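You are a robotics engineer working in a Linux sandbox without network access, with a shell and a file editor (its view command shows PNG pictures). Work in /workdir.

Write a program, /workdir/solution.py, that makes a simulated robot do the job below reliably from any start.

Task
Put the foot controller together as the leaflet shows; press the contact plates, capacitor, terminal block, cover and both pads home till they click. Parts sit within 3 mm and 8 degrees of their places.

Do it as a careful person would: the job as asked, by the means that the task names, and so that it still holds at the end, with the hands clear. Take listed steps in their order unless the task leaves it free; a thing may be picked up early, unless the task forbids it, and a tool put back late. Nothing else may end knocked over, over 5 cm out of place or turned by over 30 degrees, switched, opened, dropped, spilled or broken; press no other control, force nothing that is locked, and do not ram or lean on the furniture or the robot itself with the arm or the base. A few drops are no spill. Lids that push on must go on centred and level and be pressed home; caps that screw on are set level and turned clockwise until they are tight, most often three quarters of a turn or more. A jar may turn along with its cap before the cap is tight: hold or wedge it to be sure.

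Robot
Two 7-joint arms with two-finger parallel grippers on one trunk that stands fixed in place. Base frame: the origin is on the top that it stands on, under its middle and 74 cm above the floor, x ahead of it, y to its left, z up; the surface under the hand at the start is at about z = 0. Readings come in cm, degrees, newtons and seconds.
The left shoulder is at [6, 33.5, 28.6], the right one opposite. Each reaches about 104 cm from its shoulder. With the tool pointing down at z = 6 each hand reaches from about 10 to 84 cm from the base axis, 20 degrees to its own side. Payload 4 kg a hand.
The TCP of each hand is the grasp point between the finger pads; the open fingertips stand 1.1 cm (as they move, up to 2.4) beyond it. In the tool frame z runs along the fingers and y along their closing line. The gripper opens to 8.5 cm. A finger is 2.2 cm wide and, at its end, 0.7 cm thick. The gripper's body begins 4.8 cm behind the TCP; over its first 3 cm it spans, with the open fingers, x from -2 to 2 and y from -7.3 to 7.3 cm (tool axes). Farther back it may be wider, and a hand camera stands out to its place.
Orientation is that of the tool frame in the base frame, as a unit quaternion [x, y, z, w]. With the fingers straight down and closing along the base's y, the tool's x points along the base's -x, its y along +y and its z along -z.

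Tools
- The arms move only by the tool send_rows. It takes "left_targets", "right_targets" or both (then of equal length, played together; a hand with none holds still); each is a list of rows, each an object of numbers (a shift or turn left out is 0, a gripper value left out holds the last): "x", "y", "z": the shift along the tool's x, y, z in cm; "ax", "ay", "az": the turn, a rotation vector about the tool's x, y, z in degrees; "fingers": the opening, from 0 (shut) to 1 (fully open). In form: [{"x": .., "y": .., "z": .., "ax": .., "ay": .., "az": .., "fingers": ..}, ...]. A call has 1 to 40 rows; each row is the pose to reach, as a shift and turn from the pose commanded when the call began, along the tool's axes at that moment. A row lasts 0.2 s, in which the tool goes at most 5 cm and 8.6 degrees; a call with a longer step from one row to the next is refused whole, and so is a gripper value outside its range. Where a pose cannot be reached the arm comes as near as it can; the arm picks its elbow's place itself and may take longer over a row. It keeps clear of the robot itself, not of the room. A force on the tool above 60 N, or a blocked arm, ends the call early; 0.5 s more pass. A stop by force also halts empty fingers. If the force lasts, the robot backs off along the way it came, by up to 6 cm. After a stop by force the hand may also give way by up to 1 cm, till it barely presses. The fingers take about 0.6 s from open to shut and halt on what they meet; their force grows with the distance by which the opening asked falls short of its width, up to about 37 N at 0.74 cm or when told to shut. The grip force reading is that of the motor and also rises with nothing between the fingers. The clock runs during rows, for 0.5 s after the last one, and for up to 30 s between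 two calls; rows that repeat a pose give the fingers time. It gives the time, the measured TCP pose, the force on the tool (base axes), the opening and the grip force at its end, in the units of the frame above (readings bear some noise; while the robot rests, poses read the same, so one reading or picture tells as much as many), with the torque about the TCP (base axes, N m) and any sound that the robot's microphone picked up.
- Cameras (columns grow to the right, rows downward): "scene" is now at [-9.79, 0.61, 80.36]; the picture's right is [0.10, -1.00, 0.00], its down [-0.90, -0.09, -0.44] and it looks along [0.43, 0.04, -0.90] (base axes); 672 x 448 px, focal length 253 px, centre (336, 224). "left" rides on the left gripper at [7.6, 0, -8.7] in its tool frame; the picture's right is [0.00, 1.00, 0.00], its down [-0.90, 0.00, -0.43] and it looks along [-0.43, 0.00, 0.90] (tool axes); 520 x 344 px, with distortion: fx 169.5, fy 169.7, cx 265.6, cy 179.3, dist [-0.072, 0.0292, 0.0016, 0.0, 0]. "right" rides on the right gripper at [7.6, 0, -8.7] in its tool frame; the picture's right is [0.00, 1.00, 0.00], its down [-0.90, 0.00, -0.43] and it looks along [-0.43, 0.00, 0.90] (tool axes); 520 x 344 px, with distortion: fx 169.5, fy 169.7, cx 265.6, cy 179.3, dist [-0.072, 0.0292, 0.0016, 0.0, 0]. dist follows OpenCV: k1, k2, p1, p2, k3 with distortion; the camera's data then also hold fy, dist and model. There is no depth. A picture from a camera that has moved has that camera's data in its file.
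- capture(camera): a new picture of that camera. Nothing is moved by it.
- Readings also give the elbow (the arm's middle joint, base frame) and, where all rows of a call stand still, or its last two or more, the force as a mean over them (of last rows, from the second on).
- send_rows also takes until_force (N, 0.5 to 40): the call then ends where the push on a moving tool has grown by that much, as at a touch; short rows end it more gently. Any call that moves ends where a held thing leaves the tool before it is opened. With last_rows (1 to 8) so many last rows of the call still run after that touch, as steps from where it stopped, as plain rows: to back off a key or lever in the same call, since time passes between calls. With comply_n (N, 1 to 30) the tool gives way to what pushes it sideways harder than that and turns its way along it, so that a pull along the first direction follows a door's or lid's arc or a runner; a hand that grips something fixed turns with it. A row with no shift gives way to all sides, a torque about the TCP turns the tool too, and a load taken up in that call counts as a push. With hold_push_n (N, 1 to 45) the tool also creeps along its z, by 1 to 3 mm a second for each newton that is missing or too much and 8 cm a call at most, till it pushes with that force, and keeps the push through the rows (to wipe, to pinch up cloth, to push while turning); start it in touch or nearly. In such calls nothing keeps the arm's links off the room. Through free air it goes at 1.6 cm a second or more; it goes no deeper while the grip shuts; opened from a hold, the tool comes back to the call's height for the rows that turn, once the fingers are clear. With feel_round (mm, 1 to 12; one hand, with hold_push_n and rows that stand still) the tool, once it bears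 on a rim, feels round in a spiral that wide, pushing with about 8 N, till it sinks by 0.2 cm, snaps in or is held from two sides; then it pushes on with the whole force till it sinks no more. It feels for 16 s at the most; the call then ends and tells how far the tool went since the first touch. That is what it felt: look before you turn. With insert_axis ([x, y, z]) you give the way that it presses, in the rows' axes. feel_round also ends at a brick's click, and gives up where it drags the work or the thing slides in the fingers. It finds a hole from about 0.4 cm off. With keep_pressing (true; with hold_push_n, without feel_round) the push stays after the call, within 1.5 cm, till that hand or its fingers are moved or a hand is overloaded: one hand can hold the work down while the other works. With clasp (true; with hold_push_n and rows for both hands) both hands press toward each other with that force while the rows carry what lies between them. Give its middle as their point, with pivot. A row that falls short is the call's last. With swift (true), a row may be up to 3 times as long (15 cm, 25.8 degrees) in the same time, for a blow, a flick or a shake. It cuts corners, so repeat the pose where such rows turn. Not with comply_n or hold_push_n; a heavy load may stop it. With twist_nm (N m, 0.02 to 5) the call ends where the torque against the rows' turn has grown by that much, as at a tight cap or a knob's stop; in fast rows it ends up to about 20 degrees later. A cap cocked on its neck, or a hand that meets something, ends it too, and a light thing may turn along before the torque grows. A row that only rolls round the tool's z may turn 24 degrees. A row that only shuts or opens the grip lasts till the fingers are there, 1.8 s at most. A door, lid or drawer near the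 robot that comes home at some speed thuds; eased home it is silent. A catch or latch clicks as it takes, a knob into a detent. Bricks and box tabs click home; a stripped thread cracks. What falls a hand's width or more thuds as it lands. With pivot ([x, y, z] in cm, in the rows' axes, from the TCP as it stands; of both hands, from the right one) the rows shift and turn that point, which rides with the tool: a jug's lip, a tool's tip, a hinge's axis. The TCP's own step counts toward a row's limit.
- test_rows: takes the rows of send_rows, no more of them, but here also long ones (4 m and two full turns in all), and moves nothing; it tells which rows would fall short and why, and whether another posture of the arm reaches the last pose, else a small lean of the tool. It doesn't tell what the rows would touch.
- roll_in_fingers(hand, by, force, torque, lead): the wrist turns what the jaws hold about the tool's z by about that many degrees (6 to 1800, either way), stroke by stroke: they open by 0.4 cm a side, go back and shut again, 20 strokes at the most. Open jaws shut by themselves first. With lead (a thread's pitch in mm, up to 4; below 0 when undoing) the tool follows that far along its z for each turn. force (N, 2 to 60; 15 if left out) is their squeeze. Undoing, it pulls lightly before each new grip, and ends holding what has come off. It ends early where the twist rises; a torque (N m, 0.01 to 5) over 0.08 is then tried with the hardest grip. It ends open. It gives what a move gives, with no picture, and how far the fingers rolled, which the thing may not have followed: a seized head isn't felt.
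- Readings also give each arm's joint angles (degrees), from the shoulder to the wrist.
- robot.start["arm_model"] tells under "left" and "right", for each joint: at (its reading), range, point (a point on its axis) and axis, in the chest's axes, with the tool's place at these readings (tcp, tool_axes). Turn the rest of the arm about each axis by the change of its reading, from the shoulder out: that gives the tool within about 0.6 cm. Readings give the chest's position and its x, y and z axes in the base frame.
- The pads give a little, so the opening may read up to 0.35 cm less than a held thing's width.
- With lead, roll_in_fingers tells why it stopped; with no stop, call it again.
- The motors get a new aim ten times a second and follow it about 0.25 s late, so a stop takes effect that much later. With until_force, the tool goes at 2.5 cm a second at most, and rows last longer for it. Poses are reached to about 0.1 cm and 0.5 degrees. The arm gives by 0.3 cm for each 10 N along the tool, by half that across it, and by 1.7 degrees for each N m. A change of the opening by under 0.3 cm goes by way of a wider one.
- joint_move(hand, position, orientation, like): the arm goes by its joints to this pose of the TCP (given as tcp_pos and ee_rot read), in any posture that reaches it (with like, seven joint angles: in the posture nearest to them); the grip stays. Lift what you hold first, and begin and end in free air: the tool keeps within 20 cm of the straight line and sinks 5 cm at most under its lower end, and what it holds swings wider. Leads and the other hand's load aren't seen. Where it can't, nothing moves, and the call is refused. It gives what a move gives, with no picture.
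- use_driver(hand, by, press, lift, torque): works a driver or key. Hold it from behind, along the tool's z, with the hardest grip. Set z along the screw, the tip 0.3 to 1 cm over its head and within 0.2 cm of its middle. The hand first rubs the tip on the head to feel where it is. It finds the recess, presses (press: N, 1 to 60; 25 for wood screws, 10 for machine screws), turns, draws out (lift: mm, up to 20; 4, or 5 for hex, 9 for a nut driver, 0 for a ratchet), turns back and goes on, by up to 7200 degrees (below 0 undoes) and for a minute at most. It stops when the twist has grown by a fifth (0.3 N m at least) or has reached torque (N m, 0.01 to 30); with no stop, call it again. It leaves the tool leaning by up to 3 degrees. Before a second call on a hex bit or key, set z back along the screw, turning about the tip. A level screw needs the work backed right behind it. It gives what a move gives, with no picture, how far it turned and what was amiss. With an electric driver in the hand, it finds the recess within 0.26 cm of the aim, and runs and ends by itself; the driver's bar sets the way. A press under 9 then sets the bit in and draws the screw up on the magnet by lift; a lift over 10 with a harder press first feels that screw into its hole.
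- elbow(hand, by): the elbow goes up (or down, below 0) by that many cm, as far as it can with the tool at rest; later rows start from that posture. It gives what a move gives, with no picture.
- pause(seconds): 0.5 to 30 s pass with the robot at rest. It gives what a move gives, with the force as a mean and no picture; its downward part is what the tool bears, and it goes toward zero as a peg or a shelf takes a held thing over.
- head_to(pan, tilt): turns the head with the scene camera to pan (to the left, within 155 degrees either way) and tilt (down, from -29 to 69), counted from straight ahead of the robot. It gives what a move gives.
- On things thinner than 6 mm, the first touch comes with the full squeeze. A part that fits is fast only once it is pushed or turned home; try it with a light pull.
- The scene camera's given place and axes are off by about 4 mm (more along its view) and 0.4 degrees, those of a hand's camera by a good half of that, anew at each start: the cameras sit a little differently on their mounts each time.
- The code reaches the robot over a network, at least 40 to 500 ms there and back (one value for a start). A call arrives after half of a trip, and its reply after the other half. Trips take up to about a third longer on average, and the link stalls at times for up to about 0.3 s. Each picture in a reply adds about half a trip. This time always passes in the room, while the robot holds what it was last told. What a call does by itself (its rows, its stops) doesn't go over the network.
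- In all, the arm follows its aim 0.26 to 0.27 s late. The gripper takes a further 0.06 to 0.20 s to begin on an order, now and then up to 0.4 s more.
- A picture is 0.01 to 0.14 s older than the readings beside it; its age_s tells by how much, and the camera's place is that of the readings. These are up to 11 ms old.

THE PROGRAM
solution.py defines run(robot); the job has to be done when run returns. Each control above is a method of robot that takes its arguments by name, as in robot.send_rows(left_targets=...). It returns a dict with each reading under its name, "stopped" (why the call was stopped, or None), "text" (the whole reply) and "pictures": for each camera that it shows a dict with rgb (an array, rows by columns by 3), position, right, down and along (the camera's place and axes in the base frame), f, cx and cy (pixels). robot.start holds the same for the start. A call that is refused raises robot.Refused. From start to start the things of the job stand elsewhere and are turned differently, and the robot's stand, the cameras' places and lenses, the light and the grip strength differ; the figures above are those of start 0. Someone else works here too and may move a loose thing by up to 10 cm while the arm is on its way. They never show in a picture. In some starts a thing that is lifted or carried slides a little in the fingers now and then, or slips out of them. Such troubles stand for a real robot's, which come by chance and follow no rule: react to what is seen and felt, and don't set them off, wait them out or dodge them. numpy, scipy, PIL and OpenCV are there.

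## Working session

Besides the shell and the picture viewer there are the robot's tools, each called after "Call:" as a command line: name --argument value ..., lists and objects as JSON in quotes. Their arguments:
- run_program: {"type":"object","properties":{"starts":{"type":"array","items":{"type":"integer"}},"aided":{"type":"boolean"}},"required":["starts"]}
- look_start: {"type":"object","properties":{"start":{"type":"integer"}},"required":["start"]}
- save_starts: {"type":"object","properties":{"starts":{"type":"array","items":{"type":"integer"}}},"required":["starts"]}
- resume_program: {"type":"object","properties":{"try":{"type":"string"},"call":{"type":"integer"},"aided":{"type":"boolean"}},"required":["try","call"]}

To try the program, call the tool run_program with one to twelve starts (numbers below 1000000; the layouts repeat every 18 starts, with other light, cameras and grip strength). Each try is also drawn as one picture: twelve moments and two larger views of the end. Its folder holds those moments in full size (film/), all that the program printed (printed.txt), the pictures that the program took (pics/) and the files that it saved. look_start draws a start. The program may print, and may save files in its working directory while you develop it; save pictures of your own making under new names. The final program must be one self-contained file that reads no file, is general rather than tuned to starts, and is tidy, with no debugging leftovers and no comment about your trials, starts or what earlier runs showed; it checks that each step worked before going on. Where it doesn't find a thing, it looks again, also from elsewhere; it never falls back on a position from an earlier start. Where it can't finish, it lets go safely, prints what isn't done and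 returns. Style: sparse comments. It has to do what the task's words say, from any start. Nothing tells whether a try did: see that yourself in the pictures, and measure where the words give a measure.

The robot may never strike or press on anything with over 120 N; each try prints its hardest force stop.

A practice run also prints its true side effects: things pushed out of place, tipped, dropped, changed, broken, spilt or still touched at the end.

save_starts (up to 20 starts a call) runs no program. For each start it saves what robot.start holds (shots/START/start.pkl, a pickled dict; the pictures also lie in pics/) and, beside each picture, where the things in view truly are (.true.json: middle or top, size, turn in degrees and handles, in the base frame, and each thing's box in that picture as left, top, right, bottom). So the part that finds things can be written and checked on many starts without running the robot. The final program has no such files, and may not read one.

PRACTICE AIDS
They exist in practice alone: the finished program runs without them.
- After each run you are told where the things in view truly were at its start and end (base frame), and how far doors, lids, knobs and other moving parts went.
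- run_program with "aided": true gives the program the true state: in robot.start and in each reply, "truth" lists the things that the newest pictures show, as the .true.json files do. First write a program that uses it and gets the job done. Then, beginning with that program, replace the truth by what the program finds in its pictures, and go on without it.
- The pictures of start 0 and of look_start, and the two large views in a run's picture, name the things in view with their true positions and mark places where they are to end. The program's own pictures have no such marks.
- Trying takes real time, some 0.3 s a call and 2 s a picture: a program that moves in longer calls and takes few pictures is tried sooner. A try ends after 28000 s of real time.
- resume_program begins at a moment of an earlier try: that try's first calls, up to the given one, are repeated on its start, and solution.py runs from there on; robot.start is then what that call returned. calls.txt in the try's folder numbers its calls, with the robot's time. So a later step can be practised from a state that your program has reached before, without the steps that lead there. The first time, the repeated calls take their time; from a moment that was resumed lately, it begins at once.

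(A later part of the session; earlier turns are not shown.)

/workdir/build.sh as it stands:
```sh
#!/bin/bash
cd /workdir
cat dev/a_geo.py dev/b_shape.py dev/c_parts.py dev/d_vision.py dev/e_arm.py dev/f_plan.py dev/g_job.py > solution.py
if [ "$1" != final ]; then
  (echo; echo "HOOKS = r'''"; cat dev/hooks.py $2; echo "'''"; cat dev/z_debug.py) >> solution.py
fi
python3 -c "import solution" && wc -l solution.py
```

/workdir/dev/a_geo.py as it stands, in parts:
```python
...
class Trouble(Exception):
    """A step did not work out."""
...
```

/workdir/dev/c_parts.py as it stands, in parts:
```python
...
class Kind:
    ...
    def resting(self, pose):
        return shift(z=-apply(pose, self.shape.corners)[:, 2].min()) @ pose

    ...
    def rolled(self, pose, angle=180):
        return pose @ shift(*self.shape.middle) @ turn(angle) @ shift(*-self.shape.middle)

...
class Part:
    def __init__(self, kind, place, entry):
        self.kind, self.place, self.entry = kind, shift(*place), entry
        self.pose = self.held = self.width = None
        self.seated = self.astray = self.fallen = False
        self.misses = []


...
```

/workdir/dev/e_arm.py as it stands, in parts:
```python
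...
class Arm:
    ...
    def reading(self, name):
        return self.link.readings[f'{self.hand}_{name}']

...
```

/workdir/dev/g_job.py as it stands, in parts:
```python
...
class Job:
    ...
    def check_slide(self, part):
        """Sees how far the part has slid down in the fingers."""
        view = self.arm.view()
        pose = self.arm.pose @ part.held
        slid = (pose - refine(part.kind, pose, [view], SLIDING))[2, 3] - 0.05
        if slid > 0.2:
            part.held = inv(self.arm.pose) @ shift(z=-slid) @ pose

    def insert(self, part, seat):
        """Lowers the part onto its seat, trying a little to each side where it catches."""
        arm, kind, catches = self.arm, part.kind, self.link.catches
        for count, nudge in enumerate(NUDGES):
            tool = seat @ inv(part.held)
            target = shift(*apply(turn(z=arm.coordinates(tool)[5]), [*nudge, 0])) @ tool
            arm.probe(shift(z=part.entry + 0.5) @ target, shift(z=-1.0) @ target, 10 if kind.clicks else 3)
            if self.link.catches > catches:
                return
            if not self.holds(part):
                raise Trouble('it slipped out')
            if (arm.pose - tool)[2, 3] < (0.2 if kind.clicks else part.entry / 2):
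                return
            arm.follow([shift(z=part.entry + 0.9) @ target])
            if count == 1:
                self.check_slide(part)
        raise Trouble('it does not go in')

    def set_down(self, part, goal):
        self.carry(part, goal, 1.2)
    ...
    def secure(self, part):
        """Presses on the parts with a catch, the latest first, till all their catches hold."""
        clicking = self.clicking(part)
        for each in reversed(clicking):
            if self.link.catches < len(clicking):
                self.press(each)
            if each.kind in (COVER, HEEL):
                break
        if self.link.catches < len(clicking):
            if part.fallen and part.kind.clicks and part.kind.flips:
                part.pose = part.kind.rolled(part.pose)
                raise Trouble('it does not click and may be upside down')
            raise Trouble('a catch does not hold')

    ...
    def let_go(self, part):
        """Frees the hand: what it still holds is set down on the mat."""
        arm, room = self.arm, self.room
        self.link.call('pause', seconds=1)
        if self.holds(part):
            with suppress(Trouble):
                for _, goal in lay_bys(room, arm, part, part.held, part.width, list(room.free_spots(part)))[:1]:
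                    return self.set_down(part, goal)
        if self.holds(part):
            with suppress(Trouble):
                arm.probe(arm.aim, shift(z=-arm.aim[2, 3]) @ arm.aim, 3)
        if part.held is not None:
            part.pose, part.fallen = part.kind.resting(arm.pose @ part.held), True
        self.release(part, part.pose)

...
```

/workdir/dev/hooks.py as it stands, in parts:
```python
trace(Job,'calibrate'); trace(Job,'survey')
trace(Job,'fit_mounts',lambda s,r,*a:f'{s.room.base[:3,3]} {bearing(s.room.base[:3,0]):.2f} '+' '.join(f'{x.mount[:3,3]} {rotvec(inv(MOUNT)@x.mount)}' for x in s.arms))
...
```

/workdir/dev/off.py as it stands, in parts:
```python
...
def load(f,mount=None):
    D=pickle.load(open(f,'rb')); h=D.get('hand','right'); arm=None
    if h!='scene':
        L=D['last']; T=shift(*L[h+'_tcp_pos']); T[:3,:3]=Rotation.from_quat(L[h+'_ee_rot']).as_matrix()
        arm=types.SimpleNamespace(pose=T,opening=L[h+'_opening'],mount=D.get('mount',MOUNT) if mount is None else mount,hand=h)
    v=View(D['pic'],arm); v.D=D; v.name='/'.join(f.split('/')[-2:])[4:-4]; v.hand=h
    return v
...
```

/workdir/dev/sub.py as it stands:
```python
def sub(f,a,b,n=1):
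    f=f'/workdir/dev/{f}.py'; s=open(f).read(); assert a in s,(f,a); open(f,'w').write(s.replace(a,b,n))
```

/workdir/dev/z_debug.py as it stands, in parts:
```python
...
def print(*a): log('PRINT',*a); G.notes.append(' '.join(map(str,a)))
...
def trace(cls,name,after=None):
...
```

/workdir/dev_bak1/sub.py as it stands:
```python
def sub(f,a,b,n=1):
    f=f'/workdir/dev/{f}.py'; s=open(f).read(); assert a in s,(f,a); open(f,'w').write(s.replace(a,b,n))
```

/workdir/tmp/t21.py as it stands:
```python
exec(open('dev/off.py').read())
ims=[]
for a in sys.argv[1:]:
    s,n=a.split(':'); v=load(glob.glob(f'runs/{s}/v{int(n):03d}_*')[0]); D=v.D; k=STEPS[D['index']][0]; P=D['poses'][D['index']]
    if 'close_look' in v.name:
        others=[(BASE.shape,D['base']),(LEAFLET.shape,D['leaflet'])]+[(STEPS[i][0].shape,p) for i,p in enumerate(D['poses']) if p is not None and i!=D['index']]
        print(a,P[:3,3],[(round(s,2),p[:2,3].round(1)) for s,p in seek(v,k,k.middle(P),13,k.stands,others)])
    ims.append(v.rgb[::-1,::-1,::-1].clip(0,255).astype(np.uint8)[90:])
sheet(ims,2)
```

```bash
cd /workdir && grep -A22 "v244" runs/018_start13/log.txt | cut -c1-100 | grep "probe\|slide" | head -8;  grep -A22 "v286" runs/018_start13/log.txt | cut -c1-100 | grep "probe\|slide" | head -6; python3 tmp/t21.py 018_start13:238 018_start13:244 018_start13:246 018_start13:281; python3 - <<'EOF'
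import pickle,glob
for n in (186,187,188,189,190,191,192,250):
    D=pickle.load(open(glob.glob(f'runs/018_start13/v{n}*')[0],'rb')); print(n,D['truth'] and len(D['truth']),end='; ')
EOF
```

```text
[1309 2973s] probe False [-0.01 -0.   -0.01]
[1312 2980s] probe True [-0.03  0.07  1.81]
[1314 2983s] probe True [ 0.04 -0.07  1.81]
[1317 2986s] check_slide v246 b[-1.41  0.    6.46] lean 0
[1318 2988s] probe True [0.04 0.01 1.81]
[1320 2992s] probe True [-0.05 -0.09  1.8 ]
[1322 2995s] probe True [-0.12  0.07  1.81]
[1324 2998s] probe True [-0.04 -0.07  1.82]
[1725 3723s] probe False [-0.06  0.04 -0.09]
[1728 3731s] probe True [-0.07  0.14  1.75]
[1730 3734s] probe True [-0.13  0.11  1.74]
[1733 3737s] check_slide v288 b[ 4.83 -0.12  6.21] lean 0
[1734 3740s] probe True [0.04 0.05 1.77]
[1736 3743s] probe True [-0.02  0.01  1.76]
186 16; 187 16; 188 []; 189 []; 190 []; 191 []; 192 []; 250 []; 
```

View /workdir/tmp/a.png

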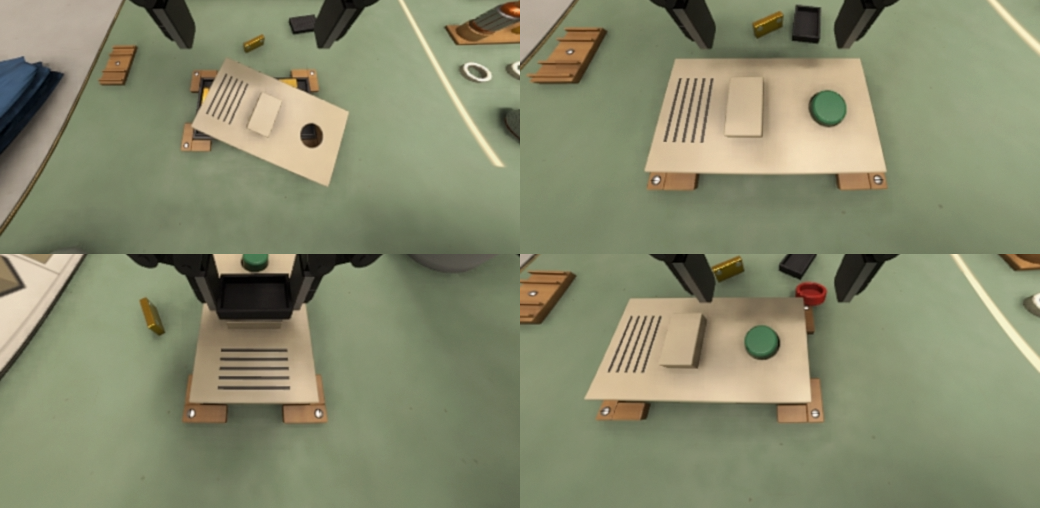

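```bash
cd /workdir && grep -B1 -A9 "v186" runs/018_start13/log.txt | cut -c1-160; grep "done\|\] " runs/016_start*/log.txt | awk -F: '{a[$1]=$0} END{for(k in a) print substr(a[k],1,90)}'; ls runs/018_start13/pics | wc -l; ls runs/018_start13/pics | tail -3
```

```text
[901 2030s] probe True [-0.07 -0.01  0.99]
[915 2053s] study contact plate True 1.01 v186 b[ -0.01 -11.01   0.37] lean 90 ERR [-0.01  0.01 -0.03] yaw -0.0 ttilt 90
[918 2069s] choose left cost 21.3 w 3.8 o 5.0 fit False lean 32>58 up 1
[923 2083s] probe False [0.01 0.03 0.02]
[924 2085s] pick 
[926 2095s] carry  open 3.8 F 43.9
[927 2097s] probe True [-0.07  0.02  1.07]
[929 2100s] PRINT FAILED contact plate
[935 2119s] close_look porcelain plate True v188 b[ -3.58 -21.75   0.4 ] lean 0
[936 2119s] choose right cost 0.7 w 4.4 o 5.6 fit True lean 0>0 up 1
[940 2127s] probe False [-0.06  0.09 -0.03]
runs/016_start7/log.txt:[1455 2785s] PRINT The foot controller is assembled.
runs/016_start6/log.txt:[1037 2403s] Traceback (most recent call last):
runs/016_start11/log.txt:[1497 2743s] PRINT The foot controller is assembled.
runs/016_start2/log.txt:[1565 3012s]   EXTRA {'stops so far': '1, the hardest at 69 N'}
632
981_right.png
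988_left.json
988_left.png
```

```bash
cd /workdir && for d in runs/016_start*; do echo $d; grep ERR $d/log.txt | tail -1 | cut -c1-70; done; python3 - <<'EOF'
import pickle,glob
for n in (187,188):
    D=pickle.load(open(glob.glob(f'runs/018_start13/v{n}*')[0],'rb')); print(n,[k for k in D['last'] if 'left' not in k and 'right' not in k])
EOF
df -h /workdir | tail -1; du -sh runs
```

```text
runs/016_start11
[1478 2717s] carry v218 b[4.8  0.02 6.89] lean 0 ERR [ 0.04  0.   -0.2
runs/016_start2
[1543 2977s] carry v226 b[4.73 0.07 6.88] lean 0 ERR [-0.04 -0.03 -0.2
runs/016_start6
[980 2357s] study plunger True 0.81 v158 b[-10.13  23.49   1.51] lean 
runs/016_start7
[1434 2756s] carry v207 b[ 4.75 -0.03  6.77] lean 0 ERR [-0.03 -0.04 -
187 ['stopped', 'clock', 'chest position', 'chest axes', 'head pan, tilt', 'every row is in reach', 'taken', 'heard']
188 ['stopped', 'clock', 'chest position', 'chest axes', 'head pan, tilt', 'every row is in reach', 'taken', 'heard']
/dev/vda        252G  4.5G   77G   6% /
3.1G	runs
```

```bash
cd /workdir && python3 - <<'EOF'
exec(open('dev/sub.py').read())
sub('g_job','''                self.check_slide(part)
        raise Trouble('it does not go in')''','''                self.check_slide(part)
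        if part.maybe_inverted:
            part.held = kind.rolled(part.held)
        raise Trouble('it does not go in')''')
sub('g_job','''            if part.fallen and part.kind.clicks and part.kind.flips:
                part.pose = part.kind.rolled(part.pose)
                raise Trouble('it does not click and may be upside down')
''','''            if part.maybe_inverted:
                part.pose = part.kind.rolled(part.pose)
''')
sub('g_job','''            part.pose, part.fallen = part.kind.resting(arm.pose @ part.held), True
''','''            part.pose = part.kind.resting(arm.pose @ part.held)
            part.maybe_inverted = part.kind.clicks and part.kind.flips
''')
sub('c_parts','self.fallen','self.maybe_inverted')
sub('hooks',"trace(Job,'calibrate');","trace(Arm,'untangle',lambda s,r:s.reading('joint angles')); trace(Job,'calibrate');")
EOF
./build.sh
```

```text
1574 solution.py
```

Call:
run_program --starts '[18,19,20,22,23,24,27,34]' --aided true

```text
start 18: the program ran to its end; ended at 755 s after 517 calls; force stops 0; side effects: none; picture: runs/019_start18/film.png
truly, at the start (base frame, cm): porcelain block middle [16.2, 16.2, 1.3], turned -111.0 degrees; carbon rod middle [31.4, 35.5, 1.4], turned -90.0 degrees; carbon rod middle [36.4, 35.5, 1.4], turned -90.0 degrees; porcelain plate middle [42.1, 28.7, 0.4], turned 19.0 degrees; return spring middle [42.6, 5.4, 1.1], turned -77.0 degrees; plunger middle [40.9, 0.4, 1.7], turned -98.0 degrees; contact plate middle [34.4, 4.3, 1.1], turned 62.0 degrees; contact plate middle [34.3, 24.1, 1.1], turned -110.0 degrees; capacitor middle [45.8, 11.3, 1.0], turned 121.0 degrees; terminal block middle [25.5, 25.3, 0.9], turned -52.0 degrees; controller cover middle [19.5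, -9.7, 2.0], turned 101.0 degrees; toe pad middle [44.0, -9.1, 0.6], turned -74.0 degrees; heel pad middle [31.8, -12.2, 0.6], turned 14.0 degrees; controller base middle [26.4, 12.0, 1.3], turned -90.0 degrees; controller leaflet middle [59.9, 10.8, 13.3], turned -89.0 degrees; armature middle [39.9, -28.1, 6.7], turned -90.0 degrees
truly, at the end (base frame, cm): plunger middle [26.3, 7.1, 3.2], turned -104.0 degrees; controller cover middle [26.3, 12.0, 3.1], turned -90.0 degrees; toe pad middle [26.3, 7.1, 4.7], turned -52.0 degrees; heel pad middle [26.3, 13.5, 4.9], turned 90.0 degrees; armature middle [39.9, -28.1, 6.7], turned -90.0 degrees; folded blue t-shirt middle [23.6, 53.5, 3.1], turned -89.0 degrees; red sock middle [27.1, 76.2, 0.7], its own corners (two of the hem, then the upper outer ends) [[13.7, 88.8, 1.5], [22.5, 69.3, 0.3], [44.6, 67.9, 0.8], [44.5, 75.4, 1.3]], the middle of its top edge [25.3, 78.5, 0.5], 100% lying open; red sock middle [27.1, 76.3, 0.2], its own corners (two of the hem, then the upper outer ends) [[13.6, 89.1, 0.5], [22.5, 69.3, 0.1], [44.7, 67.9, 0.2], [44.6, 75.6, 0.2]], the middle of its top edge [25.2, 78.6, 0.1], 100% lying open; folded blue t-shirt middle [23.9, 53.9, 1.0], turned -91.0 degrees; oil ring middle [31.9, -24.9, 0.4], turned -90.0 degrees; field ring middle [22.9, -26.5, 2.6], turned -90.0 degrees; stud sleeve middle [39.9, -35.3, 4.5], turned -90.0 degrees; oil ring middle [31.9, -31.7, 0.4], turned -90.0 degrees; controller leaflet middle [59.9, 10.8, 13.3], turned -89.0 degrees; stud sleeve middle [39.9, -41.1, 4.5], turned -90.0 degrees; controller base middle [26.3, 12.0, 1.3], turned -90.0 degrees
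done 13 cpu 112 | Survey: send_rows was refused: row 13 steps farther than a row can; nothing moved. | The heel pad: it slipped out. | The foot controller is assembled.

start 19: the program ran to its end; ended at 1678 s after 1107 calls; force stops 0; side effects: none; picture: runs/019_start19/film.png
truly, at the start (base frame, cm): porcelain block middle [41.6, 26.7, 1.3], turned 14.0 degrees; carbon rod middle [31.4, 35.5, 1.4], turned -90.0 degrees; carbon rod middle [36.4, 35.5, 1.4], turned -90.0 degrees; porcelain plate middle [42.8, 35.3, 0.4], turned -87.0 degrees; return spring middle [12.7, 2.6, 1.1], turned 132.0 degrees; plunger middle [32.1, 25.1, 1.7], turned 61.0 degrees; contact plate middle [13.3, 15.3, 1.1], turned -55.0 degrees; contact plate middle [20.4, 33.8, 1.1], turned -75.0 degrees; capacitor middle [33.6, -17.6, 1.0], turned 123.0 degrees; terminal block middle [44.6, 19.5, 0.9], turned -28.0 degrees; controller cover middle [18.5, -12.7, 2.0], turned 176.0 degrees; toe pad middle [20.4, -2.0, 0.6], turned 108.0 degrees; heel pad middle [35.0, -5.9, 0.6], turned -14.0 degrees; controller leaflet middle [59.1, 4.0, 13.3], turned -85.0 degrees; controller base middle [26.4, 12.0, 1.3], turned -90.0 degrees; folded blue t-shirt middle [23.6, 53.5, 3.1], turned -89.0 degrees
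truly, at the end (base frame, cm): plunger middle [26.4, 7.2, 3.2], turned 137.0 degrees; controller cover middle [26.4, 12.0, 3.1], turned -90.0 degrees; toe pad middle [26.4, 7.2, 4.7], turned 100.0 degrees; heel pad middle [26.4, 13.5, 4.9], turned 90.0 degrees; armature middle [39.9, -28.1, 6.7], turned -90.0 degrees; folded blue t-shirt middle [23.6, 53.5, 3.1], turned -89.0 degrees; red sock middle [27.1, 76.2, 0.7], its own corners (two of the hem, then the upper outer ends) [[13.8, 88.8, 1.5], [22.6, 69.3, 0.3], [44.6, 67.9, 0.8], [44.6, 75.4, 1.3]], the middle of its top edge [25.3, 78.4, 0.5], 100% lying open; red sock middle [27.1, 76.3, 0.2], its own corners (two of the hem, then the upper outer ends) [[13.6, 89.1, 0.5], [22.5, 69.3, 0.1], [44.7, 67.9, 0.2], [44.6, 75.6, 0.2]], the middle of its top edge [25.3, 78.6, 0.1], 100% lying open; folded blue t-shirt middle [23.9, 53.9, 1.0], turned -91.0 degrees; oil ring middle [31.9, -24.9, 0.4], turned -90.0 degrees; controller leaflet middle [59.1, 4.0, 13.3], turned -85.0 degrees; field ring middle [22.9, -26.5, 2.6], turned -90.0 degrees; stud sleeve middle [39.9, -35.3, 4.5], turned -90.0 degrees; oil ring middle [31.9, -31.7, 0.4], turned -90.0 degrees; controller base middle [26.4, 12.0, 1.3], turned -90.0 degrees; stud sleeve middle [39.9, -41.1, 4.5], turned -90.0 degrees
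done 13 cpu 305 | : row 17 steps farther than a row can; nothing moved. | The spring: send_rows was refused: row 17 steps farther than a row can; nothing moved. | The spring: send_rows was refused: row 17 steps farther than a row can; nothing moved. | The spring: send_rows was refused: row 17 steps farther than a row can; nothing moved. | The spring: send_rows was refused: row 10 steps farther than a row can; nothing moved. | Survey: send_rows was refused: row 14 steps farther than a row can; nothing moved. | Survey: send_rows was refused: row 13 steps farther than a row can; nothing moved. | Survey: send_rows was refused: row 13 steps farther than a row can; nothing moved. | The foot controller is assembled.

start 20: the program ran to its end; ended at 573 s after 395 calls; force stops 0; side effects: none; picture: runs/019_start20/film.png
truly, at the start (base frame, cm): porcelain block middle [11.2, 20.5, 1.3], turned 93.0 degrees; carbon rod middle [31.4, 35.5, 1.4], turned -90.0 degrees; carbon rod middle [36.4, 35.5, 1.4], turned -90.0 degrees; porcelain plate middle [16.2, 10.8, 0.4], turned -23.0 degrees; return spring middle [40.0, 15.6, 1.1], turned 93.0 degrees; plunger middle [44.7, -9.7, 1.7], turned 150.0 degrees; contact plate middle [37.5, -3.4, 1.1], turned 108.0 degrees; contact plate middle [35.3, 15.5, 1.1], turned 61.0 degrees; capacitor middle [8.7, 5.3, 1.0], turned -166.0 degrees; terminal block middle [34.6, 23.6, 0.9], turned -120.0 degrees; controller cover middle [24.3, -13.6, 2.0], turned 20.0 degrees; toe pad middle [44.5, 7.5, 0.6], turned 137.0 degrees; heel pad middle [36.6, 9.4, 0.6], turned 172.0 degrees; controller leaflet middle [60.0, 9.3, 13.3], turned -90.0 degrees; controller base middle [26.4, 12.0, 1.3], turned -90.0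 degrees; folded blue t-shirt middle [23.6, 53.5, 3.1], turned -89.0 degrees
truly, at the end (base frame, cm): porcelain block middle [26.5, 15.1, 2.0], turned 90.0 degrees; porcelain plate middle [26.5, 15.1, 2.9], turned -90.0 degrees; plunger middle [26.4, 7.2, 3.2], turned -158.0 degrees; contact plate middle [26.5, 18.5, 2.4], turned 91.0 degrees; contact plate middle [26.5, 11.7, 2.4], turned 91.0 degrees; terminal block middle [23.6, 7.2, 1.6], turned -90.0 degrees; controller cover middle [26.4, 12.0, 3.1], turned -90.0 degrees; toe pad middle [26.4, 7.2, 4.7], turned 158.0 degrees; heel pad middle [26.4, 13.5, 4.9], turned -89.0 degrees; armature middle [39.9, -28.1, 6.7], turned -90.0 degrees; folded blue t-shirt middle [23.6, 53.5, 3.1], turned -89.0 degrees; red sock middle [27.1, 76.2, 0.7], its own corners (two of the hem, then the upper outer ends) [[13.7, 88.8, 1.5], [22.5, 69.3, 0.3], [44.6, 67.9, 0.8], [44.5, 75.4, 1.3]], the middle of its top edge [25.3, 78.5, 0.5], 100% lying open; red sock middle [27.1, 76.3, 0.2], its own corners (two of the hem, then the upper outer ends) [[13.6, 89.1, 0.5], [22.5, 69.3, 0.1], [44.7, 67.9, 0.2], [44.6, 75.6, 0.2]], the middle of its top edge [25.2, 78.6, 0.1], 100% lying open; folded blue t-shirt middle [23.9, 53.9, 1.0], turned -91.0 degrees; oil ring middle [31.9, -24.9, 0.4], turned -90.0 degrees; field ring middle [22.9, -26.5, 2.6], turned -90.0 degrees
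done 13 cpu 56 | The foot controller is assembled.

start 22: the program ran to its end; ended at 512 s after 302 calls; force stops 0; side effects: none; picture: runs/019_start22/film.png
truly, at the start (base frame, cm): porcelain block middle [44.9, 47.6, 1.3], turned -151.0 degrees; carbon rod middle [75.6, 52.4, 1.4], turned -135.0 degrees; carbon rod middle [79.1, 48.9, 1.4], turned -135.0 degrees; porcelain plate middle [63.3, 54.4, 0.4], turned -134.0 degrees; return spring middle [63.1, 27.0, 1.1], turned 54.0 degrees; plunger middle [48.9, -1.5, 1.7], turned -130.0 degrees; contact plate middle [59.4, 63.2, 1.1], turned 110.0 degrees; contact plate middle [54.7, 19.6, 1.1], turned 32.0 degrees; capacitor middle [66.1, 34.3, 1.0], turned 108.0 degrees; terminal block middle [50.4, 7.5, 0.9], turned 117.0 degrees; controller cover middle [39.5, 27.2, 2.0], turned 129.0 degrees; toe pad middle [43.8, 4.9, 0.6], turned -50.0 degrees; heel pad middle [72.9, 39.2, 0.6], turned -51.0 degrees; armature middle [36.6, 1.4, 6.7], turned -135.0 degrees; stud sleeve middle [31.5, -3.7, 4.5], turned -135.0 degrees; oil ring middle [33.2, 9.3, 0.4], turned -135.0 degrees
truly, at the end (base frame, cm): controller cover middle [55.4, 39.3, 3.1], turned -135.0 degrees; toe pad middle [52.1, 35.9, 4.7], turned -25.0 degrees; heel pad middle [56.4, 40.4, 4.9], turned -135.0 degrees; stud sleeve middle [31.5, -3.7, 4.5], turned -135.0 degrees; stud sleeve middle [27.4, -7.8, 4.5], turned -135.0 degrees; motor leaflet middle [31.7, -31.0, 13.3], turned -135.0 degrees; armature middle [36.6, 1.4, 6.7], turned -135.0 degrees; bronze bush middle [24.0, 0.1, 0.9], turned -135.0 degrees; bronze bush middle [20.1, -3.8, 0.9], turned -135.0 degrees; oil ring middle [28.4, 4.5,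 0.4], turned -135.0 degrees; studded end bell middle [16.9, 6.4, 6.0], turned -135.0 degrees; field ring middle [25.7, 14.6, 2.6], turned -135.0 degrees; thrust collar middle [19.4, -12.3, 0.4], turned -135.0 degrees; oil ring middle [33.2, 9.3, 0.4], turned -135.0 degrees
done 13 cpu 41 | The plunger: it is not where it was. | The foot controller is assembled.

start 23: the program ran to its end; ended at 760 s after 453 calls; force stops 0; side effects: none; picture: runs/019_start23/film.png
truly, at the start (base frame, cm): porcelain block middle [60.8, 27.5, 1.3], turned 172.0 degrees; carbon rod middle [75.6, 52.4, 1.4], turned -135.0 degrees; carbon rod middle [79.1, 48.9, 1.4], turned -135.0 degrees; porcelain plate middle [87.5, 47.8, 0.4], turned -89.0 degrees; return spring middle [44.5, 26.5, 1.1], turned -156.0 degrees; plunger middle [45.4, 4.6, 1.7], turned 145.0 degrees; contact plate middle [59.1, 57.4, 1.1], turned 39.0 degrees; contact plate middle [77.9, 40.5, 1.1], turned -97.0 degrees; capacitor middle [70.5, 40.8, 1.0], turned -70.0 degrees; terminal block middle [45.9, 19.8, 0.9], turned 148.0 degrees; controller cover middle [34.5, 36.5, 2.0], turned -58.0 degrees; toe pad middle [37.7, 17.8, 0.6], turned -154.0 degrees; heel pad middle [51.3, 24.6, 0.6], turned -175.0 degrees; armature middle [36.6, 1.4, 6.7], turned -135.0 degrees; stud sleeve middle [31.5, -3.7, 4.5], turned -135.0 degrees; stud sleeve middle [27.4, -7.8, 4.5], turned -135.0 degrees
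truly, at the end (base frame, cm): controller cover middle [55.5, 39.3, 3.1], turned -135.0 degrees; toe pad middle [52.0, 35.9, 4.7], turned 171.0 degrees; heel pad middle [56.5, 40.4, 4.9], turned -135.0 degrees; stud sleeve middle [31.5, -3.7, 4.5], turned -135.0 degrees; stud sleeve middle [27.4, -7.8, 4.5], turned -135.0 degrees; armature middle [36.6, 1.4, 6.7], turned -135.0 degrees; motor leaflet middle [31.7, -31.0, 13.3], turned -135.0 degrees; bronze bush middle [24.0, 0.1, 0.9], turned -135.0 degrees; bronze bush middle [20.1, -3.8, 0.9], turned -135.0 degrees; oil ring middle [28.4, 4.5, 0.4], turned -135.0 degrees; studded end bell middle [16.9, 6.4, 6.0], turned -135.0 degrees; field ring middle [25.7, 14.6, 2.6], turned -135.0 degrees; thrust collar middle [19.4, -12.3, 0.4], turned -135.0 degrees; oil ring middle [33.2, 9.3, 0.4], turned -135.0 degrees
done 13 cpu 100 | The foot controller is assembled.

start 24: the program ran to its end; ended at 564 s after 339 calls; force stops 0; side effects: none; picture: runs/019_start24/film.png
truly, at the start (base frame, cm): porcelain block middle [4.8, 18.9, 1.3], turned -93.0 degrees; carbon rod middle [31.4, 35.5, 1.4], turned -90.0 degrees; carbon rod middle [36.4, 35.5, 1.4], turned -90.0 degrees; porcelain plate middle [47.5, 34.4, 0.4], turned -111.0 degrees; return spring middle [41.1, 9.4, 1.1], turned -121.0 degrees; plunger middle [14.2, 5.5, 1.7], turned 98.0 degrees; contact plate middle [42.5, 28.5, 1.1], turned 1.0 degrees; contact plate middle [39.7, 20.7, 1.1], turned 53.0 degrees; capacitor middle [14.1, 20.6, 1.0], turned 99.0 degrees; terminal block middle [23.1, -4.6, 0.9], turned -11.0 degrees; controller cover middle [19.2, -11.9, 2.0], turned -178.0 degrees; toe pad middle [34.8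, -2.5, 0.6], turned 152.0 degrees; heel pad middle [33.6, -9.2, 0.6], turned 175.0 degrees; controller leaflet middle [59.9, 6.0, 13.3], turned -96.0 degrees; folded blue t-shirt middle [23.6, 53.5, 3.1], turned -89.0 degrees; folded blue t-shirt middle [23.9, 53.9, 1.0], turned -91.0 degrees
truly, at the end (base frame, cm): porcelain block middle [26.4, 15.2, 2.0], turned -90.0 degrees; porcelain plate middle [26.4, 15.2, 2.9], turned 90.0 degrees; return spring middle [41.1, 9.4, 1.1], turned -121.0 degrees; plunger middle [14.2, 5.5, 1.7], turned 98.0 degrees; contact plate middle [26.4, 18.6, 2.4], turned -89.0 degrees; contact plate middle [26.4, 11.8, 2.4], turned 91.0 degrees; capacitor middle [14.1, 20.6, 1.0], turned 99.0 degrees; terminal block middle [23.5, 7.2, 1.6], turned 90.0 degrees; controller cover middle [19.2, -11.9, 2.0], turned -178.0 degrees; toe pad middle [34.8, -2.5, 0.6], turned 152.0 degrees; heel pad middle [33.6, -9.2, 0.6], turned 175.0 degrees; top end bell middle [24.9, -70.0, 2.5], turned -90.0 degrees; folded blue t-shirt middle [23.6, 53.5, 3.1], turned -89.0 degrees; red sock middle [27.1, 76.2, 0.7], its own corners (two of the hem, then the upper outer ends) [[13.8, 88.8, 1.5], [22.6, 69.3, 0.3], [44.6, 67.9, 0.8], [44.6, 75.4, 1.3]], the middle of its top edge [25.3, 78.4, 0.5], 100% lying open; red sock middle [27.1, 76.3, 0.2], its own corners (two of the hem, then the upper outer ends) [[13.6, 89.1, 0.5], [22.5, 69.3, 0.1], [44.7, 67.9, 0.2], [44.6, 75.6, 0.2]], the middle of its top edge [25.3, 78.6, 0.1], 100% lying open; folded blue t-shirt middle [23.9, 53.9, 1.0], turned -91.0 degrees
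done 7 cpu 69 | Survey: send_rows was refused: row 13 steps farther than a row can; nothing moved. | The capacitor: it is nowhere to be seen. | Stopped: the capacitor could not be fitted. Not fitted: capacitor, spring, plunger, cover, heel pad, toe pad.

start 27: the program ran to its end; ended at 6 s after 2 calls; force stops 0; side effects: none; picture: runs/019_start27/film.png
truly, at the start (base frame, cm): porcelain block middle [15.4, 13.0, 1.3], turned -87.0 degrees; carbon rod middle [31.4, 35.5, 1.4], turned -90.0 degrees; carbon rod middle [36.4, 35.5, 1.4], turned -90.0 degrees; porcelain plate middle [36.3, 22.9, 0.4], turned 134.0 degrees; return spring middle [19.7, 37.5, 1.1], turned 104.0 degrees; plunger middle [35.8, 4.3, 1.7], turned -26.0 degrees; contact plate middle [16.3, 20.4, 1.1], turned -100.0 degrees; contact plate middle [23.9, 27.2, 1.1], turned 24.0 degrees; capacitor middle [45.3, -12.4, 1.0], turned 72.0 degrees; terminal block middle [18.1, 3.9, 0.9], turned -104.0 degrees; controller cover middle [18.4, -11.3, 2.0], turned 45.0 degrees; toe pad middle [39.0, 11.6, 0.6], turned -104.0 degrees; heel pad middle [40.0, -19.2, 0.6], turned -106.0 degrees; controller leaflet middle [59.6, 2.7, 13.3], turned -92.0 degrees; controller base middle [26.4, 12.0, 1.3], turned -90.0 degrees; armature middle [39.9, -28.1, 6.7], turned -90.0 degrees
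truly, at the end (base frame, cm): porcelain block middle [15.4, 13.0, 1.3], turned -87.0 degrees; carbon rod middle [31.4, 35.5, 1.4], turned -90.0 degrees; carbon rod middle [36.4, 35.5, 1.4], turned -90.0 degrees; porcelain plate middle [36.3, 22.9, 0.4], turned 134.0 degrees; return spring middle [19.7, 37.5, 1.1], turned 104.0 degrees; plunger middle [35.8, 4.3, 1.7], turned -26.0 degrees; contact plate middle [16.3, 20.4, 1.1], turned -100.0 degrees; contact plate middle [23.9, 27.2, 1.1], turned 24.0 degrees; capacitor middle [45.3, -12.4, 1.0], turned 72.0 degrees; terminal block middle [18.1, 3.9, 0.9], turned -104.0 degrees; controller cover middle [18.4, -11.3, 2.0], turned 45.0 degrees; toe pad middle [39.0, 11.6, 0.6], turned -104.0 degrees; heel pad middle [40.0, -19.2, 0.6], turned -106.0 degrees; controller leaflet middle [59.6, 2.7, 13.3], turned -92.0 degrees; controller base middle [26.4, 12.0, 1.3], turned -90.0 degrees; armature middle [39.9, -28.1, 6.7], turned -90.0 degrees
done 0 cpu 2 | Stopped: the left arm was held up. Not fitted: porcelain block, carbon rod, carbon rod, contact plate, contact plate, porcelain plate, terminal block, capacitor, spring, plunger, cover, heel pad, toe pad.

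start 34: the program ran to its end; ended at 7 s after 2 calls; force stops 0; side effects: none; picture: runs/019_start34/film.png
truly, at the start (base frame, cm): porcelain block middle [35.1, 25.8, 1.3], turned -22.0 degrees; carbon rod middle [31.4, 35.5, 1.4], turned -90.0 degrees; carbon rod middle [36.4, 35.5, 1.4], turned -90.0 degrees; porcelain plate middle [47.4, 40.3, 0.4], turned -163.0 degrees; return spring middle [39.7, -9.8, 1.1], turned -3.0 degrees; plunger middle [42.1, 16.3, 1.7], turned -46.0 degrees; contact plate middle [7.9, 20.3, 1.1], turned -71.0 degrees; contact plate middle [36.0, 14.6, 1.1], turned 88.0 degrees; capacitor middle [19.9, 31.3, 1.0], turned -134.0 degrees; terminal block middle [41.0, -5.6, 0.9], turned -38.0 degrees; controller cover middle [23.2, -7.4, 2.0], turned -26.0 degrees; toe pad middle [37.1, -17.1, 0.6], turned 79.0 degrees; heel pad middle [48.3, -21.9, 0.6], turned -79.0 degrees; controller leaflet middle [60.4, 12.1, 13.3], turned -88.0 degrees; folded blue t-shirt middle [23.6, 53.5, 3.1], turned -89.0 degrees; controller base middle [26.4, 12.0, 1.3], turned -90.0 degrees
truly, at the end (base frame, cm): porcelain block middle [35.1, 25.8, 1.3], turned -22.0 degrees; carbon rod middle [31.4, 35.5, 1.4], turned -90.0 degrees; carbon rod middle [36.4, 35.5, 1.4], turned -90.0 degrees; porcelain plate middle [47.4, 40.3, 0.4], turned -163.0 degrees; return spring middle [39.7, -9.8, 1.1], turned -3.0 degrees; plunger middle [42.1, 16.3, 1.7], turned -46.0 degrees; contact plate middle [7.9, 20.3, 1.1], turned -71.0 degrees; contact plate middle [36.0, 14.6, 1.1], turned 88.0 degrees; capacitor middle [19.9, 31.3, 1.0], turned -134.0 degrees; terminal block middle [41.0, -5.6, 0.9], turned -38.0 degrees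; controller cover middle [23.2, -7.4, 2.0], turned -26.0 degrees; toe pad middle [37.1, -17.1, 0.6], turned 79.0 degrees; heel pad middle [48.3, -21.9, 0.6], turned -79.0 degrees; controller leaflet middle [60.4, 12.1, 13.3], turned -88.0 degrees; controller base middle [26.4, 12.0, 1.3], turned -90.0 degrees; folded blue t-shirt middle [23.6, 53.5, 3.1], turned -89.0 degrees
done 0 cpu 2 | Stopped: the left arm was held up. Not fitted: porcelain block, carbon rod, carbon rod, contact plate, contact plate, porcelain plate, terminal block, capacitor, spring, plunger, cover, heel pad, toe pad.
```

```bash
cd /workdir && ls dev && wc -l dev/*.py && cat build.sh && cat runs/019_start27/log.txt | tail -30
```

```text
a_geo.py
b_shape.py
c_parts.py
crop.py
d_vision.py
drops.py
e1.py
e2.py
e3.py
e_arm.py
explore_lib.py
f_plan.py
g_job.py
h_drop.py
h_slip.py
hooks.py
lib0.py
off.py
show.py
slips.py
sub.py
tools.py
z_debug.py
    99 dev/a_geo.py
    91 dev/b_shape.py
   136 dev/c_parts.py
    12 dev/crop.py
   379 dev/d_vision.py
    16 dev/drops.py
    20 dev/e1.py
    45 dev/e2.py
    60 dev/e3.py
   244 dev/e_arm.py
    35 dev/explore_lib.py
   148 dev/f_plan.py
   395 dev/g_job.py
    26 dev/h_drop.py
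     5 dev/h_slip.py
    21 dev/hooks.py
    35 dev/lib0.py
    25 dev/off.py
    14 dev/show.py
     9 dev/slips.py
     2 dev/sub.py
    82 dev/tools.py
    58 dev/z_debug.py
  1957 total
#!/bin/bash
cd /workdir
cat dev/a_geo.py dev/b_shape.py dev/c_parts.py dev/d_vision.py dev/e_arm.py dev/f_plan.py dev/g_job.py > solution.py
if [ "$1" != final ]; then
  (echo; echo "HOOKS = r'''"; cat dev/hooks.py $2; echo "'''"; cat dev/z_debug.py) >> solution.py
fi
python3 -c "import solution" && wc -l solution.py
[1 4s]   EXTRA {'left hand out of reach, approached as far as the arm can': 'row 8 (row 8: joint 6, 7 at its end (1 is at the shoulder); short by 2.7 cm and 8.0 degrees)'}
[2 6s] PRINT Stopped: the left arm was held up. Not fitted: porcelain block, carbon rod, carbon rod, contact plate, contact plate, porcelain plate, terminal block, capacitor, spring, plunger, cover, heel pad, toe pad.
```

```bash
cd /workdir && cat dev/e_arm.py
```

```text
# ---------------------------------------------------------------- the robot

WIDE = 8.5
TRAVEL_HEIGHT = 4.6


def reach_limits(height):
    """How near to and far from its shoulder a wrist at that height may be, with the upper arm leaning forward."""
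    return max(25.5, 12 + 1.1 * height), 72.4


class Link:
    """Calls the robot, keeps its latest readings and counts the catches heard to take and not to give way."""

    def __init__(self, robot):
        self.robot, self.readings, self.catches = robot, dict(robot.start), 0

    def call(self, control, **arguments):
        try:
            reply = getattr(self.robot, control)(**arguments)
        except self.robot.Refused as refusal:
            raise Trouble(f'{control} was refused: {refusal}') from None
        self.readings.update(reply)
        heard = str(reply.get('heard'))
        self.catches += heard.count('snap') - heard.count('pop')
        return reply


class Arm:
    def __init__(self, link, hand):
        self.link, self.hand = link, hand
        model = link.readings['arm_model'][hand]
        self.shoulder = np.add(link.readings['chest position'], [*model['point'][0][:2], model['point'][1][2]])
        self.sense = model['axis'][0][2]
        self.mount, self.calibrated = MOUNT, False
        self.aim = self.pose

    def reading(self, name):
        return self.link.readings[f'{self.hand}_{name}']

    @property
    def pose(self):
        pose = shift(*self.reading('tcp_pos'))
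        pose[:3, :3] = Rotation.from_quat(self.reading('ee_rot')).as_matrix()
        return pose

    @property
    def opening(self):
        return self.reading('opening')

    def view(self):
        self.link.call('pause', seconds=0.5)
        return View(self.link.call('capture', camera=self.hand)['pictures'][self.hand], self)

    def wrist(self, pose):
        return pose[:3, 3] - 31 * pose[:3, 2] - self.shoulder

    def coordinates(self, pose):
        """Position, lean and heading; the heading is unwrapped so that the wrist can roll between any two."""
        lean = swing([0, 0, -1], pose[:3, 2])
        outward = bearing(self.wrist(pose))
        return np.r_[pose[:3, 3], lean[:2], outward + (bearing(-(turn(*-lean) @ pose)[:3, 0]) - outward) % 360]

    def strain(self, pose):
        """0 for the easiest pose, 1 at the limit of the reach or of the wrist's roll."""
        wrist = self.wrist(pose)
        near, far = reach_limits(wrist[2])
        return max(1 - min(norm(wrist) - near, far - norm(wrist)) / 23.5,
                   abs(self.coordinates(pose)[5] - bearing(wrist) - 180) / 165)

    def path(self, keys):
        """Poses a row apart through the given coordinates, each drawn within reach."""
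        poses = []
        for a, b in zip(keys, keys[1:]):
            count = int(np.ceil(max(norm((b - a)[:3]) / 3, (norm((b - a)[3:5]) + abs(b - a)[5]) / 8)))
            for key in np.linspace(a, b, count + 1)[1:]:
                pose = shift(*key[:3]) @ turn(*key[3:5]) @ turn(z=key[5]) @ DOWN
                x, y, z = wrist = self.wrist(pose)
                scale = np.sqrt(max(np.clip(norm(wrist), *reach_limits(z)) ** 2 - z * z, 0)) / np.hypot(x, y) - 1
                poses.append(shift(x * scale, y * scale) @ pose)
        return poses

    def rows(self, poses):
        rows, turned = [], np.zeros(3)
        for pose in poses:
            step = inv(self.aim) @ pose
            short = rotvec(step)
            ways = short * (1 + np.array([[0], [-360], [360]]) / max(norm(short), 1e-6))
            turned = ways[norm(ways - turned).argmin()]
            rows.append(dict(zip(('x', 'y', 'z', 'ax', 'ay', 'az'), map(float, np.r_[step[:3, 3], turned]))))
        return rows

    def can_follow(self, poses):
        poses = poses[::-1][::int(np.ceil(len(poses) / 40))][::-1]
        try:
            return 'short' not in self.link.call('test_rows', **{f'{self.hand}_targets': self.rows(poses)})['text']
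        except Trouble:
            return False

    def send(self, poses, opening=None, **options):
        """Plays the poses; tells whether that went without a stop."""
        rows = self.rows(poses)
        if opening is not None:
            rows = [dict(row, fingers=min(opening / WIDE, 1.0)) for row in rows]
        stopped = self.link.call('send_rows', **{f'{self.hand}_targets': rows}, **options)['stopped']
        self.aim = self.pose if stopped else poses[-1]
        if 'left the tool' in str(stopped):
            raise Trouble('it slipped out')
        return not stopped

    def follow(self, poses, opening=None):
        """Moves through free air and makes sure that the tool got there."""
        for stretch in np.array_split(poses, len(poses) // 30 + 1):
            free = self.send(stretch, opening)
            if gap(self.aim, self.pose)[0] > 0.45:
                self.link.call('pause', seconds=0.5)
            distance, angle = gap(self.aim, self.pose)
            self.aim = self.pose
            if not free or distance > 1.2 or angle > 3:
                raise Trouble(f'the {self.hand} arm was held up')

    def probe(self, start, goal, force, stride=0.25):
        """Moves by way of start to the goal till the push has grown by force; tells whether it met something."""
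        shares = np.linspace(0, 1, min(int(gap(start, goal)[0] / stride) + 2, 40))
        return not self.send([blend(start, goal, share) for share in shares], until_force=force)

    def fingers(self, opening):
        self.send([self.aim], opening)

    def tangled(self):
        joints = self.reading('joint angles')
        return abs(joints[0]) > 165 or joints[1] < -5 or abs(joints[2]) > 100

    def untangle(self):
        self.link.call('joint_move', hand=self.hand, position=self.reading('tcp_pos'), orientation=self.reading('ee_rot'),
                       like=[self.sense * bearing(self.wrist(self.pose)), 20, 0, 90, 0, 70, 0])
        self.aim = self.pose


# ---------------------------------------------------------------- the room

def lowest(pose, spheres):
    return (apply(pose, spheres[:, :3])[:, 2] - spheres[:, 3]).min()


def clearance(poses, spheres, things):
    return gaps(np.array([apply(pose, spheres[:, :3]) for pose in poses]), spheres[:, 3], things).min()


class Room:
    """What the hands have to keep clear of: the robot itself, the known things, and whatever else hides the mat."""

    def __init__(self, arms, parts):
        self.parts, self.base, self.leaflet = parts, None, None
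        posts = [disc(11, 0, 14), disc(7, 0, 80, -5), *[disc(12, 0, 70, *arm.shoulder[:2]) for arm in arms]]
        self.robot = [(Shape([post], spacing=5), np.eye(4)) for post in posts]
        self.cells = self.solid = self.on_mat = self.bare = self.clutter = None

    def things(self, without=None):
        fixed = [(kind.shape, pose) for kind, pose in ((BASE, self.base), (LEAFLET, self.leaflet)) if pose is not None]
        return fixed + [(part.kind.shape, part.pose) for part in self.parts if part.pose is not None and part is not without]

    def surroundings(self, part):
        """The things that might be taken for the part, and those that it cannot be inside."""
        others = [other for other in self.parts if other is not part and other.pose is not None]
        alike = [other for other in others if other.kind.colours[0] == part.kind.colours[0]]
        solid = [(BASE.shape, self.base), *[(other.kind.shape, other.pose) for other in others if other.seated]]
        return [(other.kind.shape, other.pose) for other in alike], solid

    def chart(self, views):
        """Maps the unknown things that stand on the mat, and takes its surroundings to be strewn with low ones."""
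        self.cells = np.moveaxis(np.mgrid[-60:61, -60:61, 0:8], 0, -1) + self.base[:3, 3]
        solid = self.solid = np.all([self.blocked(view) for view in views], 0)
        known = gaps(self.cells[:, :, 0] + 0.3 * UP, 0, self.things() + self.robot) < 1.5
        self.bare = ndimage.distance_transform_edt(known | ~solid[..., 0])
        patches = ndimage.label(grown(~solid[..., 0], 2))[0] * ~solid[..., 0]
        self.on_mat = filled_hull(np.argwhere(patches.T == np.bincount(patches[patches > 0]).argmax()), known.shape)
        solid[known | grown(~self.on_mat, 3)] = solid[grown(~self.on_mat, 9), 1:] = False
        self.carve(views[-1])

    def blocked(self, view):
        """The cells through which the picture does not show the mat."""
        margin = cv2.distanceTransform(cv2.medianBlur(view.mat.astype(np.uint8), 3), cv2.DIST_L2, 3)
        return sample(margin, view.project(self.cells)) * norm(self.cells - view.pose[:3, 3]) < 0.65 * view.focal[0]

    def carve(self, view):
        """Clears from the map what the picture shows to be empty; what reaches the map's top is taken to be taller."""
        solid = self.solid
        solid &= self.blocked(view)
        solid &= grown(solid[..., 0], 2)[..., None]
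        for level in range(1, solid.shape[2]):
            solid[..., level] &= grown(solid[..., level - 1], 1)
        solid = np.dstack([solid, *[solid[..., -1]] * 7, np.zeros_like(solid)])
        solid[~grown(self.on_mat, 4), :4] = True
        self.clutter = ndimage.distance_transform_edt(~solid)

    def crowding(self, poses, spheres):
        """How far the spheres reach into a margin around unknown things. Tall things topple, and count more."""
        if self.clutter is None:
            return 0.0
        centres = np.vstack([apply(pose, spheres[:, :3]) for pose in poses]) - self.cells[0, 0, 0]
        depth = 1.5 + np.tile(spheres[:, 3], len(poses)) - ndimage.map_coordinates(self.clutter, centres.T, order=1, cval=9)
        return depth.max(initial=0, where=centres[:, 2] < 4) + 3 * depth.max(initial=0, where=centres[:, 2] >= 4)

    def route(self, arm, start, goal, spheres, without=None):
        """Poses that lead up from start, across, and down to goal, turning where there is room."""
        ends = [arm.coordinates(pose) for pose in (start, goal)]
        level = max(pose[2, 3] + max(TRAVEL_HEIGHT - lowest(pose, spheres), 0) for pose in (start, goal))
        things, options = self.things(without) + self.robot, []
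        wanted = min(clearance([start, goal], spheres, things), 1.2) - 0.1
        if gap(start, goal)[0] < 8 and abs(ends[0][5] - ends[1][5]) < 30:
            poses = arm.path(ends) or [goal]
            if clearance(poses, spheres, things) > wanted:
                return poses
        crowding = self.crowding([start, goal], spheres)
        for extra, pull, (early, late) in itertools.product((0, 2.5, 11), (0, 0.5, 1), ((0.5, 0.5), (0, 1), (0, 0), (1, 1))):
            a, b = (np.r_[end[:2], level + extra, end[3:]] for end in ends)
            via = (a + b)[:3] / 2
            via[:2] += pull * (self.base[:2, 3] - via[:2])
            turning = [np.r_[via, a[3:] + share * (b - a)[3:]] for share in (early, late)]
            easing = [ends[1] + share * (b - ends[1]) for share in (0.5, 0.15, 0)]
            poses = arm.path([ends[0], a, *turning, b, *easing]) or [goal]
            fault = (3 * max(wanted - clearance(poses, spheres, things), 0)
                     + max(self.crowding(poses, spheres) - crowding, 0)
                     + 5 * (max(map(arm.strain, poses)) > max(1.02, arm.strain(start))))
            if fault == 0:
                return poses
            options.append((fault + 0.01 * len(options), poses))
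        return min(options, key=first)[1]

    def free_spots(self, part, count=4):
        """Bare places on the mat, near the base, with room around them for the part and the fingers."""
        floor, space = self.cells[:, :, 0], self.bare
        for shape, pose in self.things(part) + self.robot:
            space = np.minimum(space, shape.distance(apply(inv(pose), floor + 0.3 * UP)))
        merit = 5 * np.minimum(space - part.kind.shape.radius, 3.5) - norm(floor - self.base[:3, 3])
        merit[space < 0.6 * part.kind.shape.radius + 1] = -np.inf
        for _ in range(count):
            if np.isfinite(merit.max()):
                spot = floor[np.unravel_index(merit.argmax(), merit.shape)]
                merit[norm(floor - spot) < 8] = -np.inf
                yield spot
```

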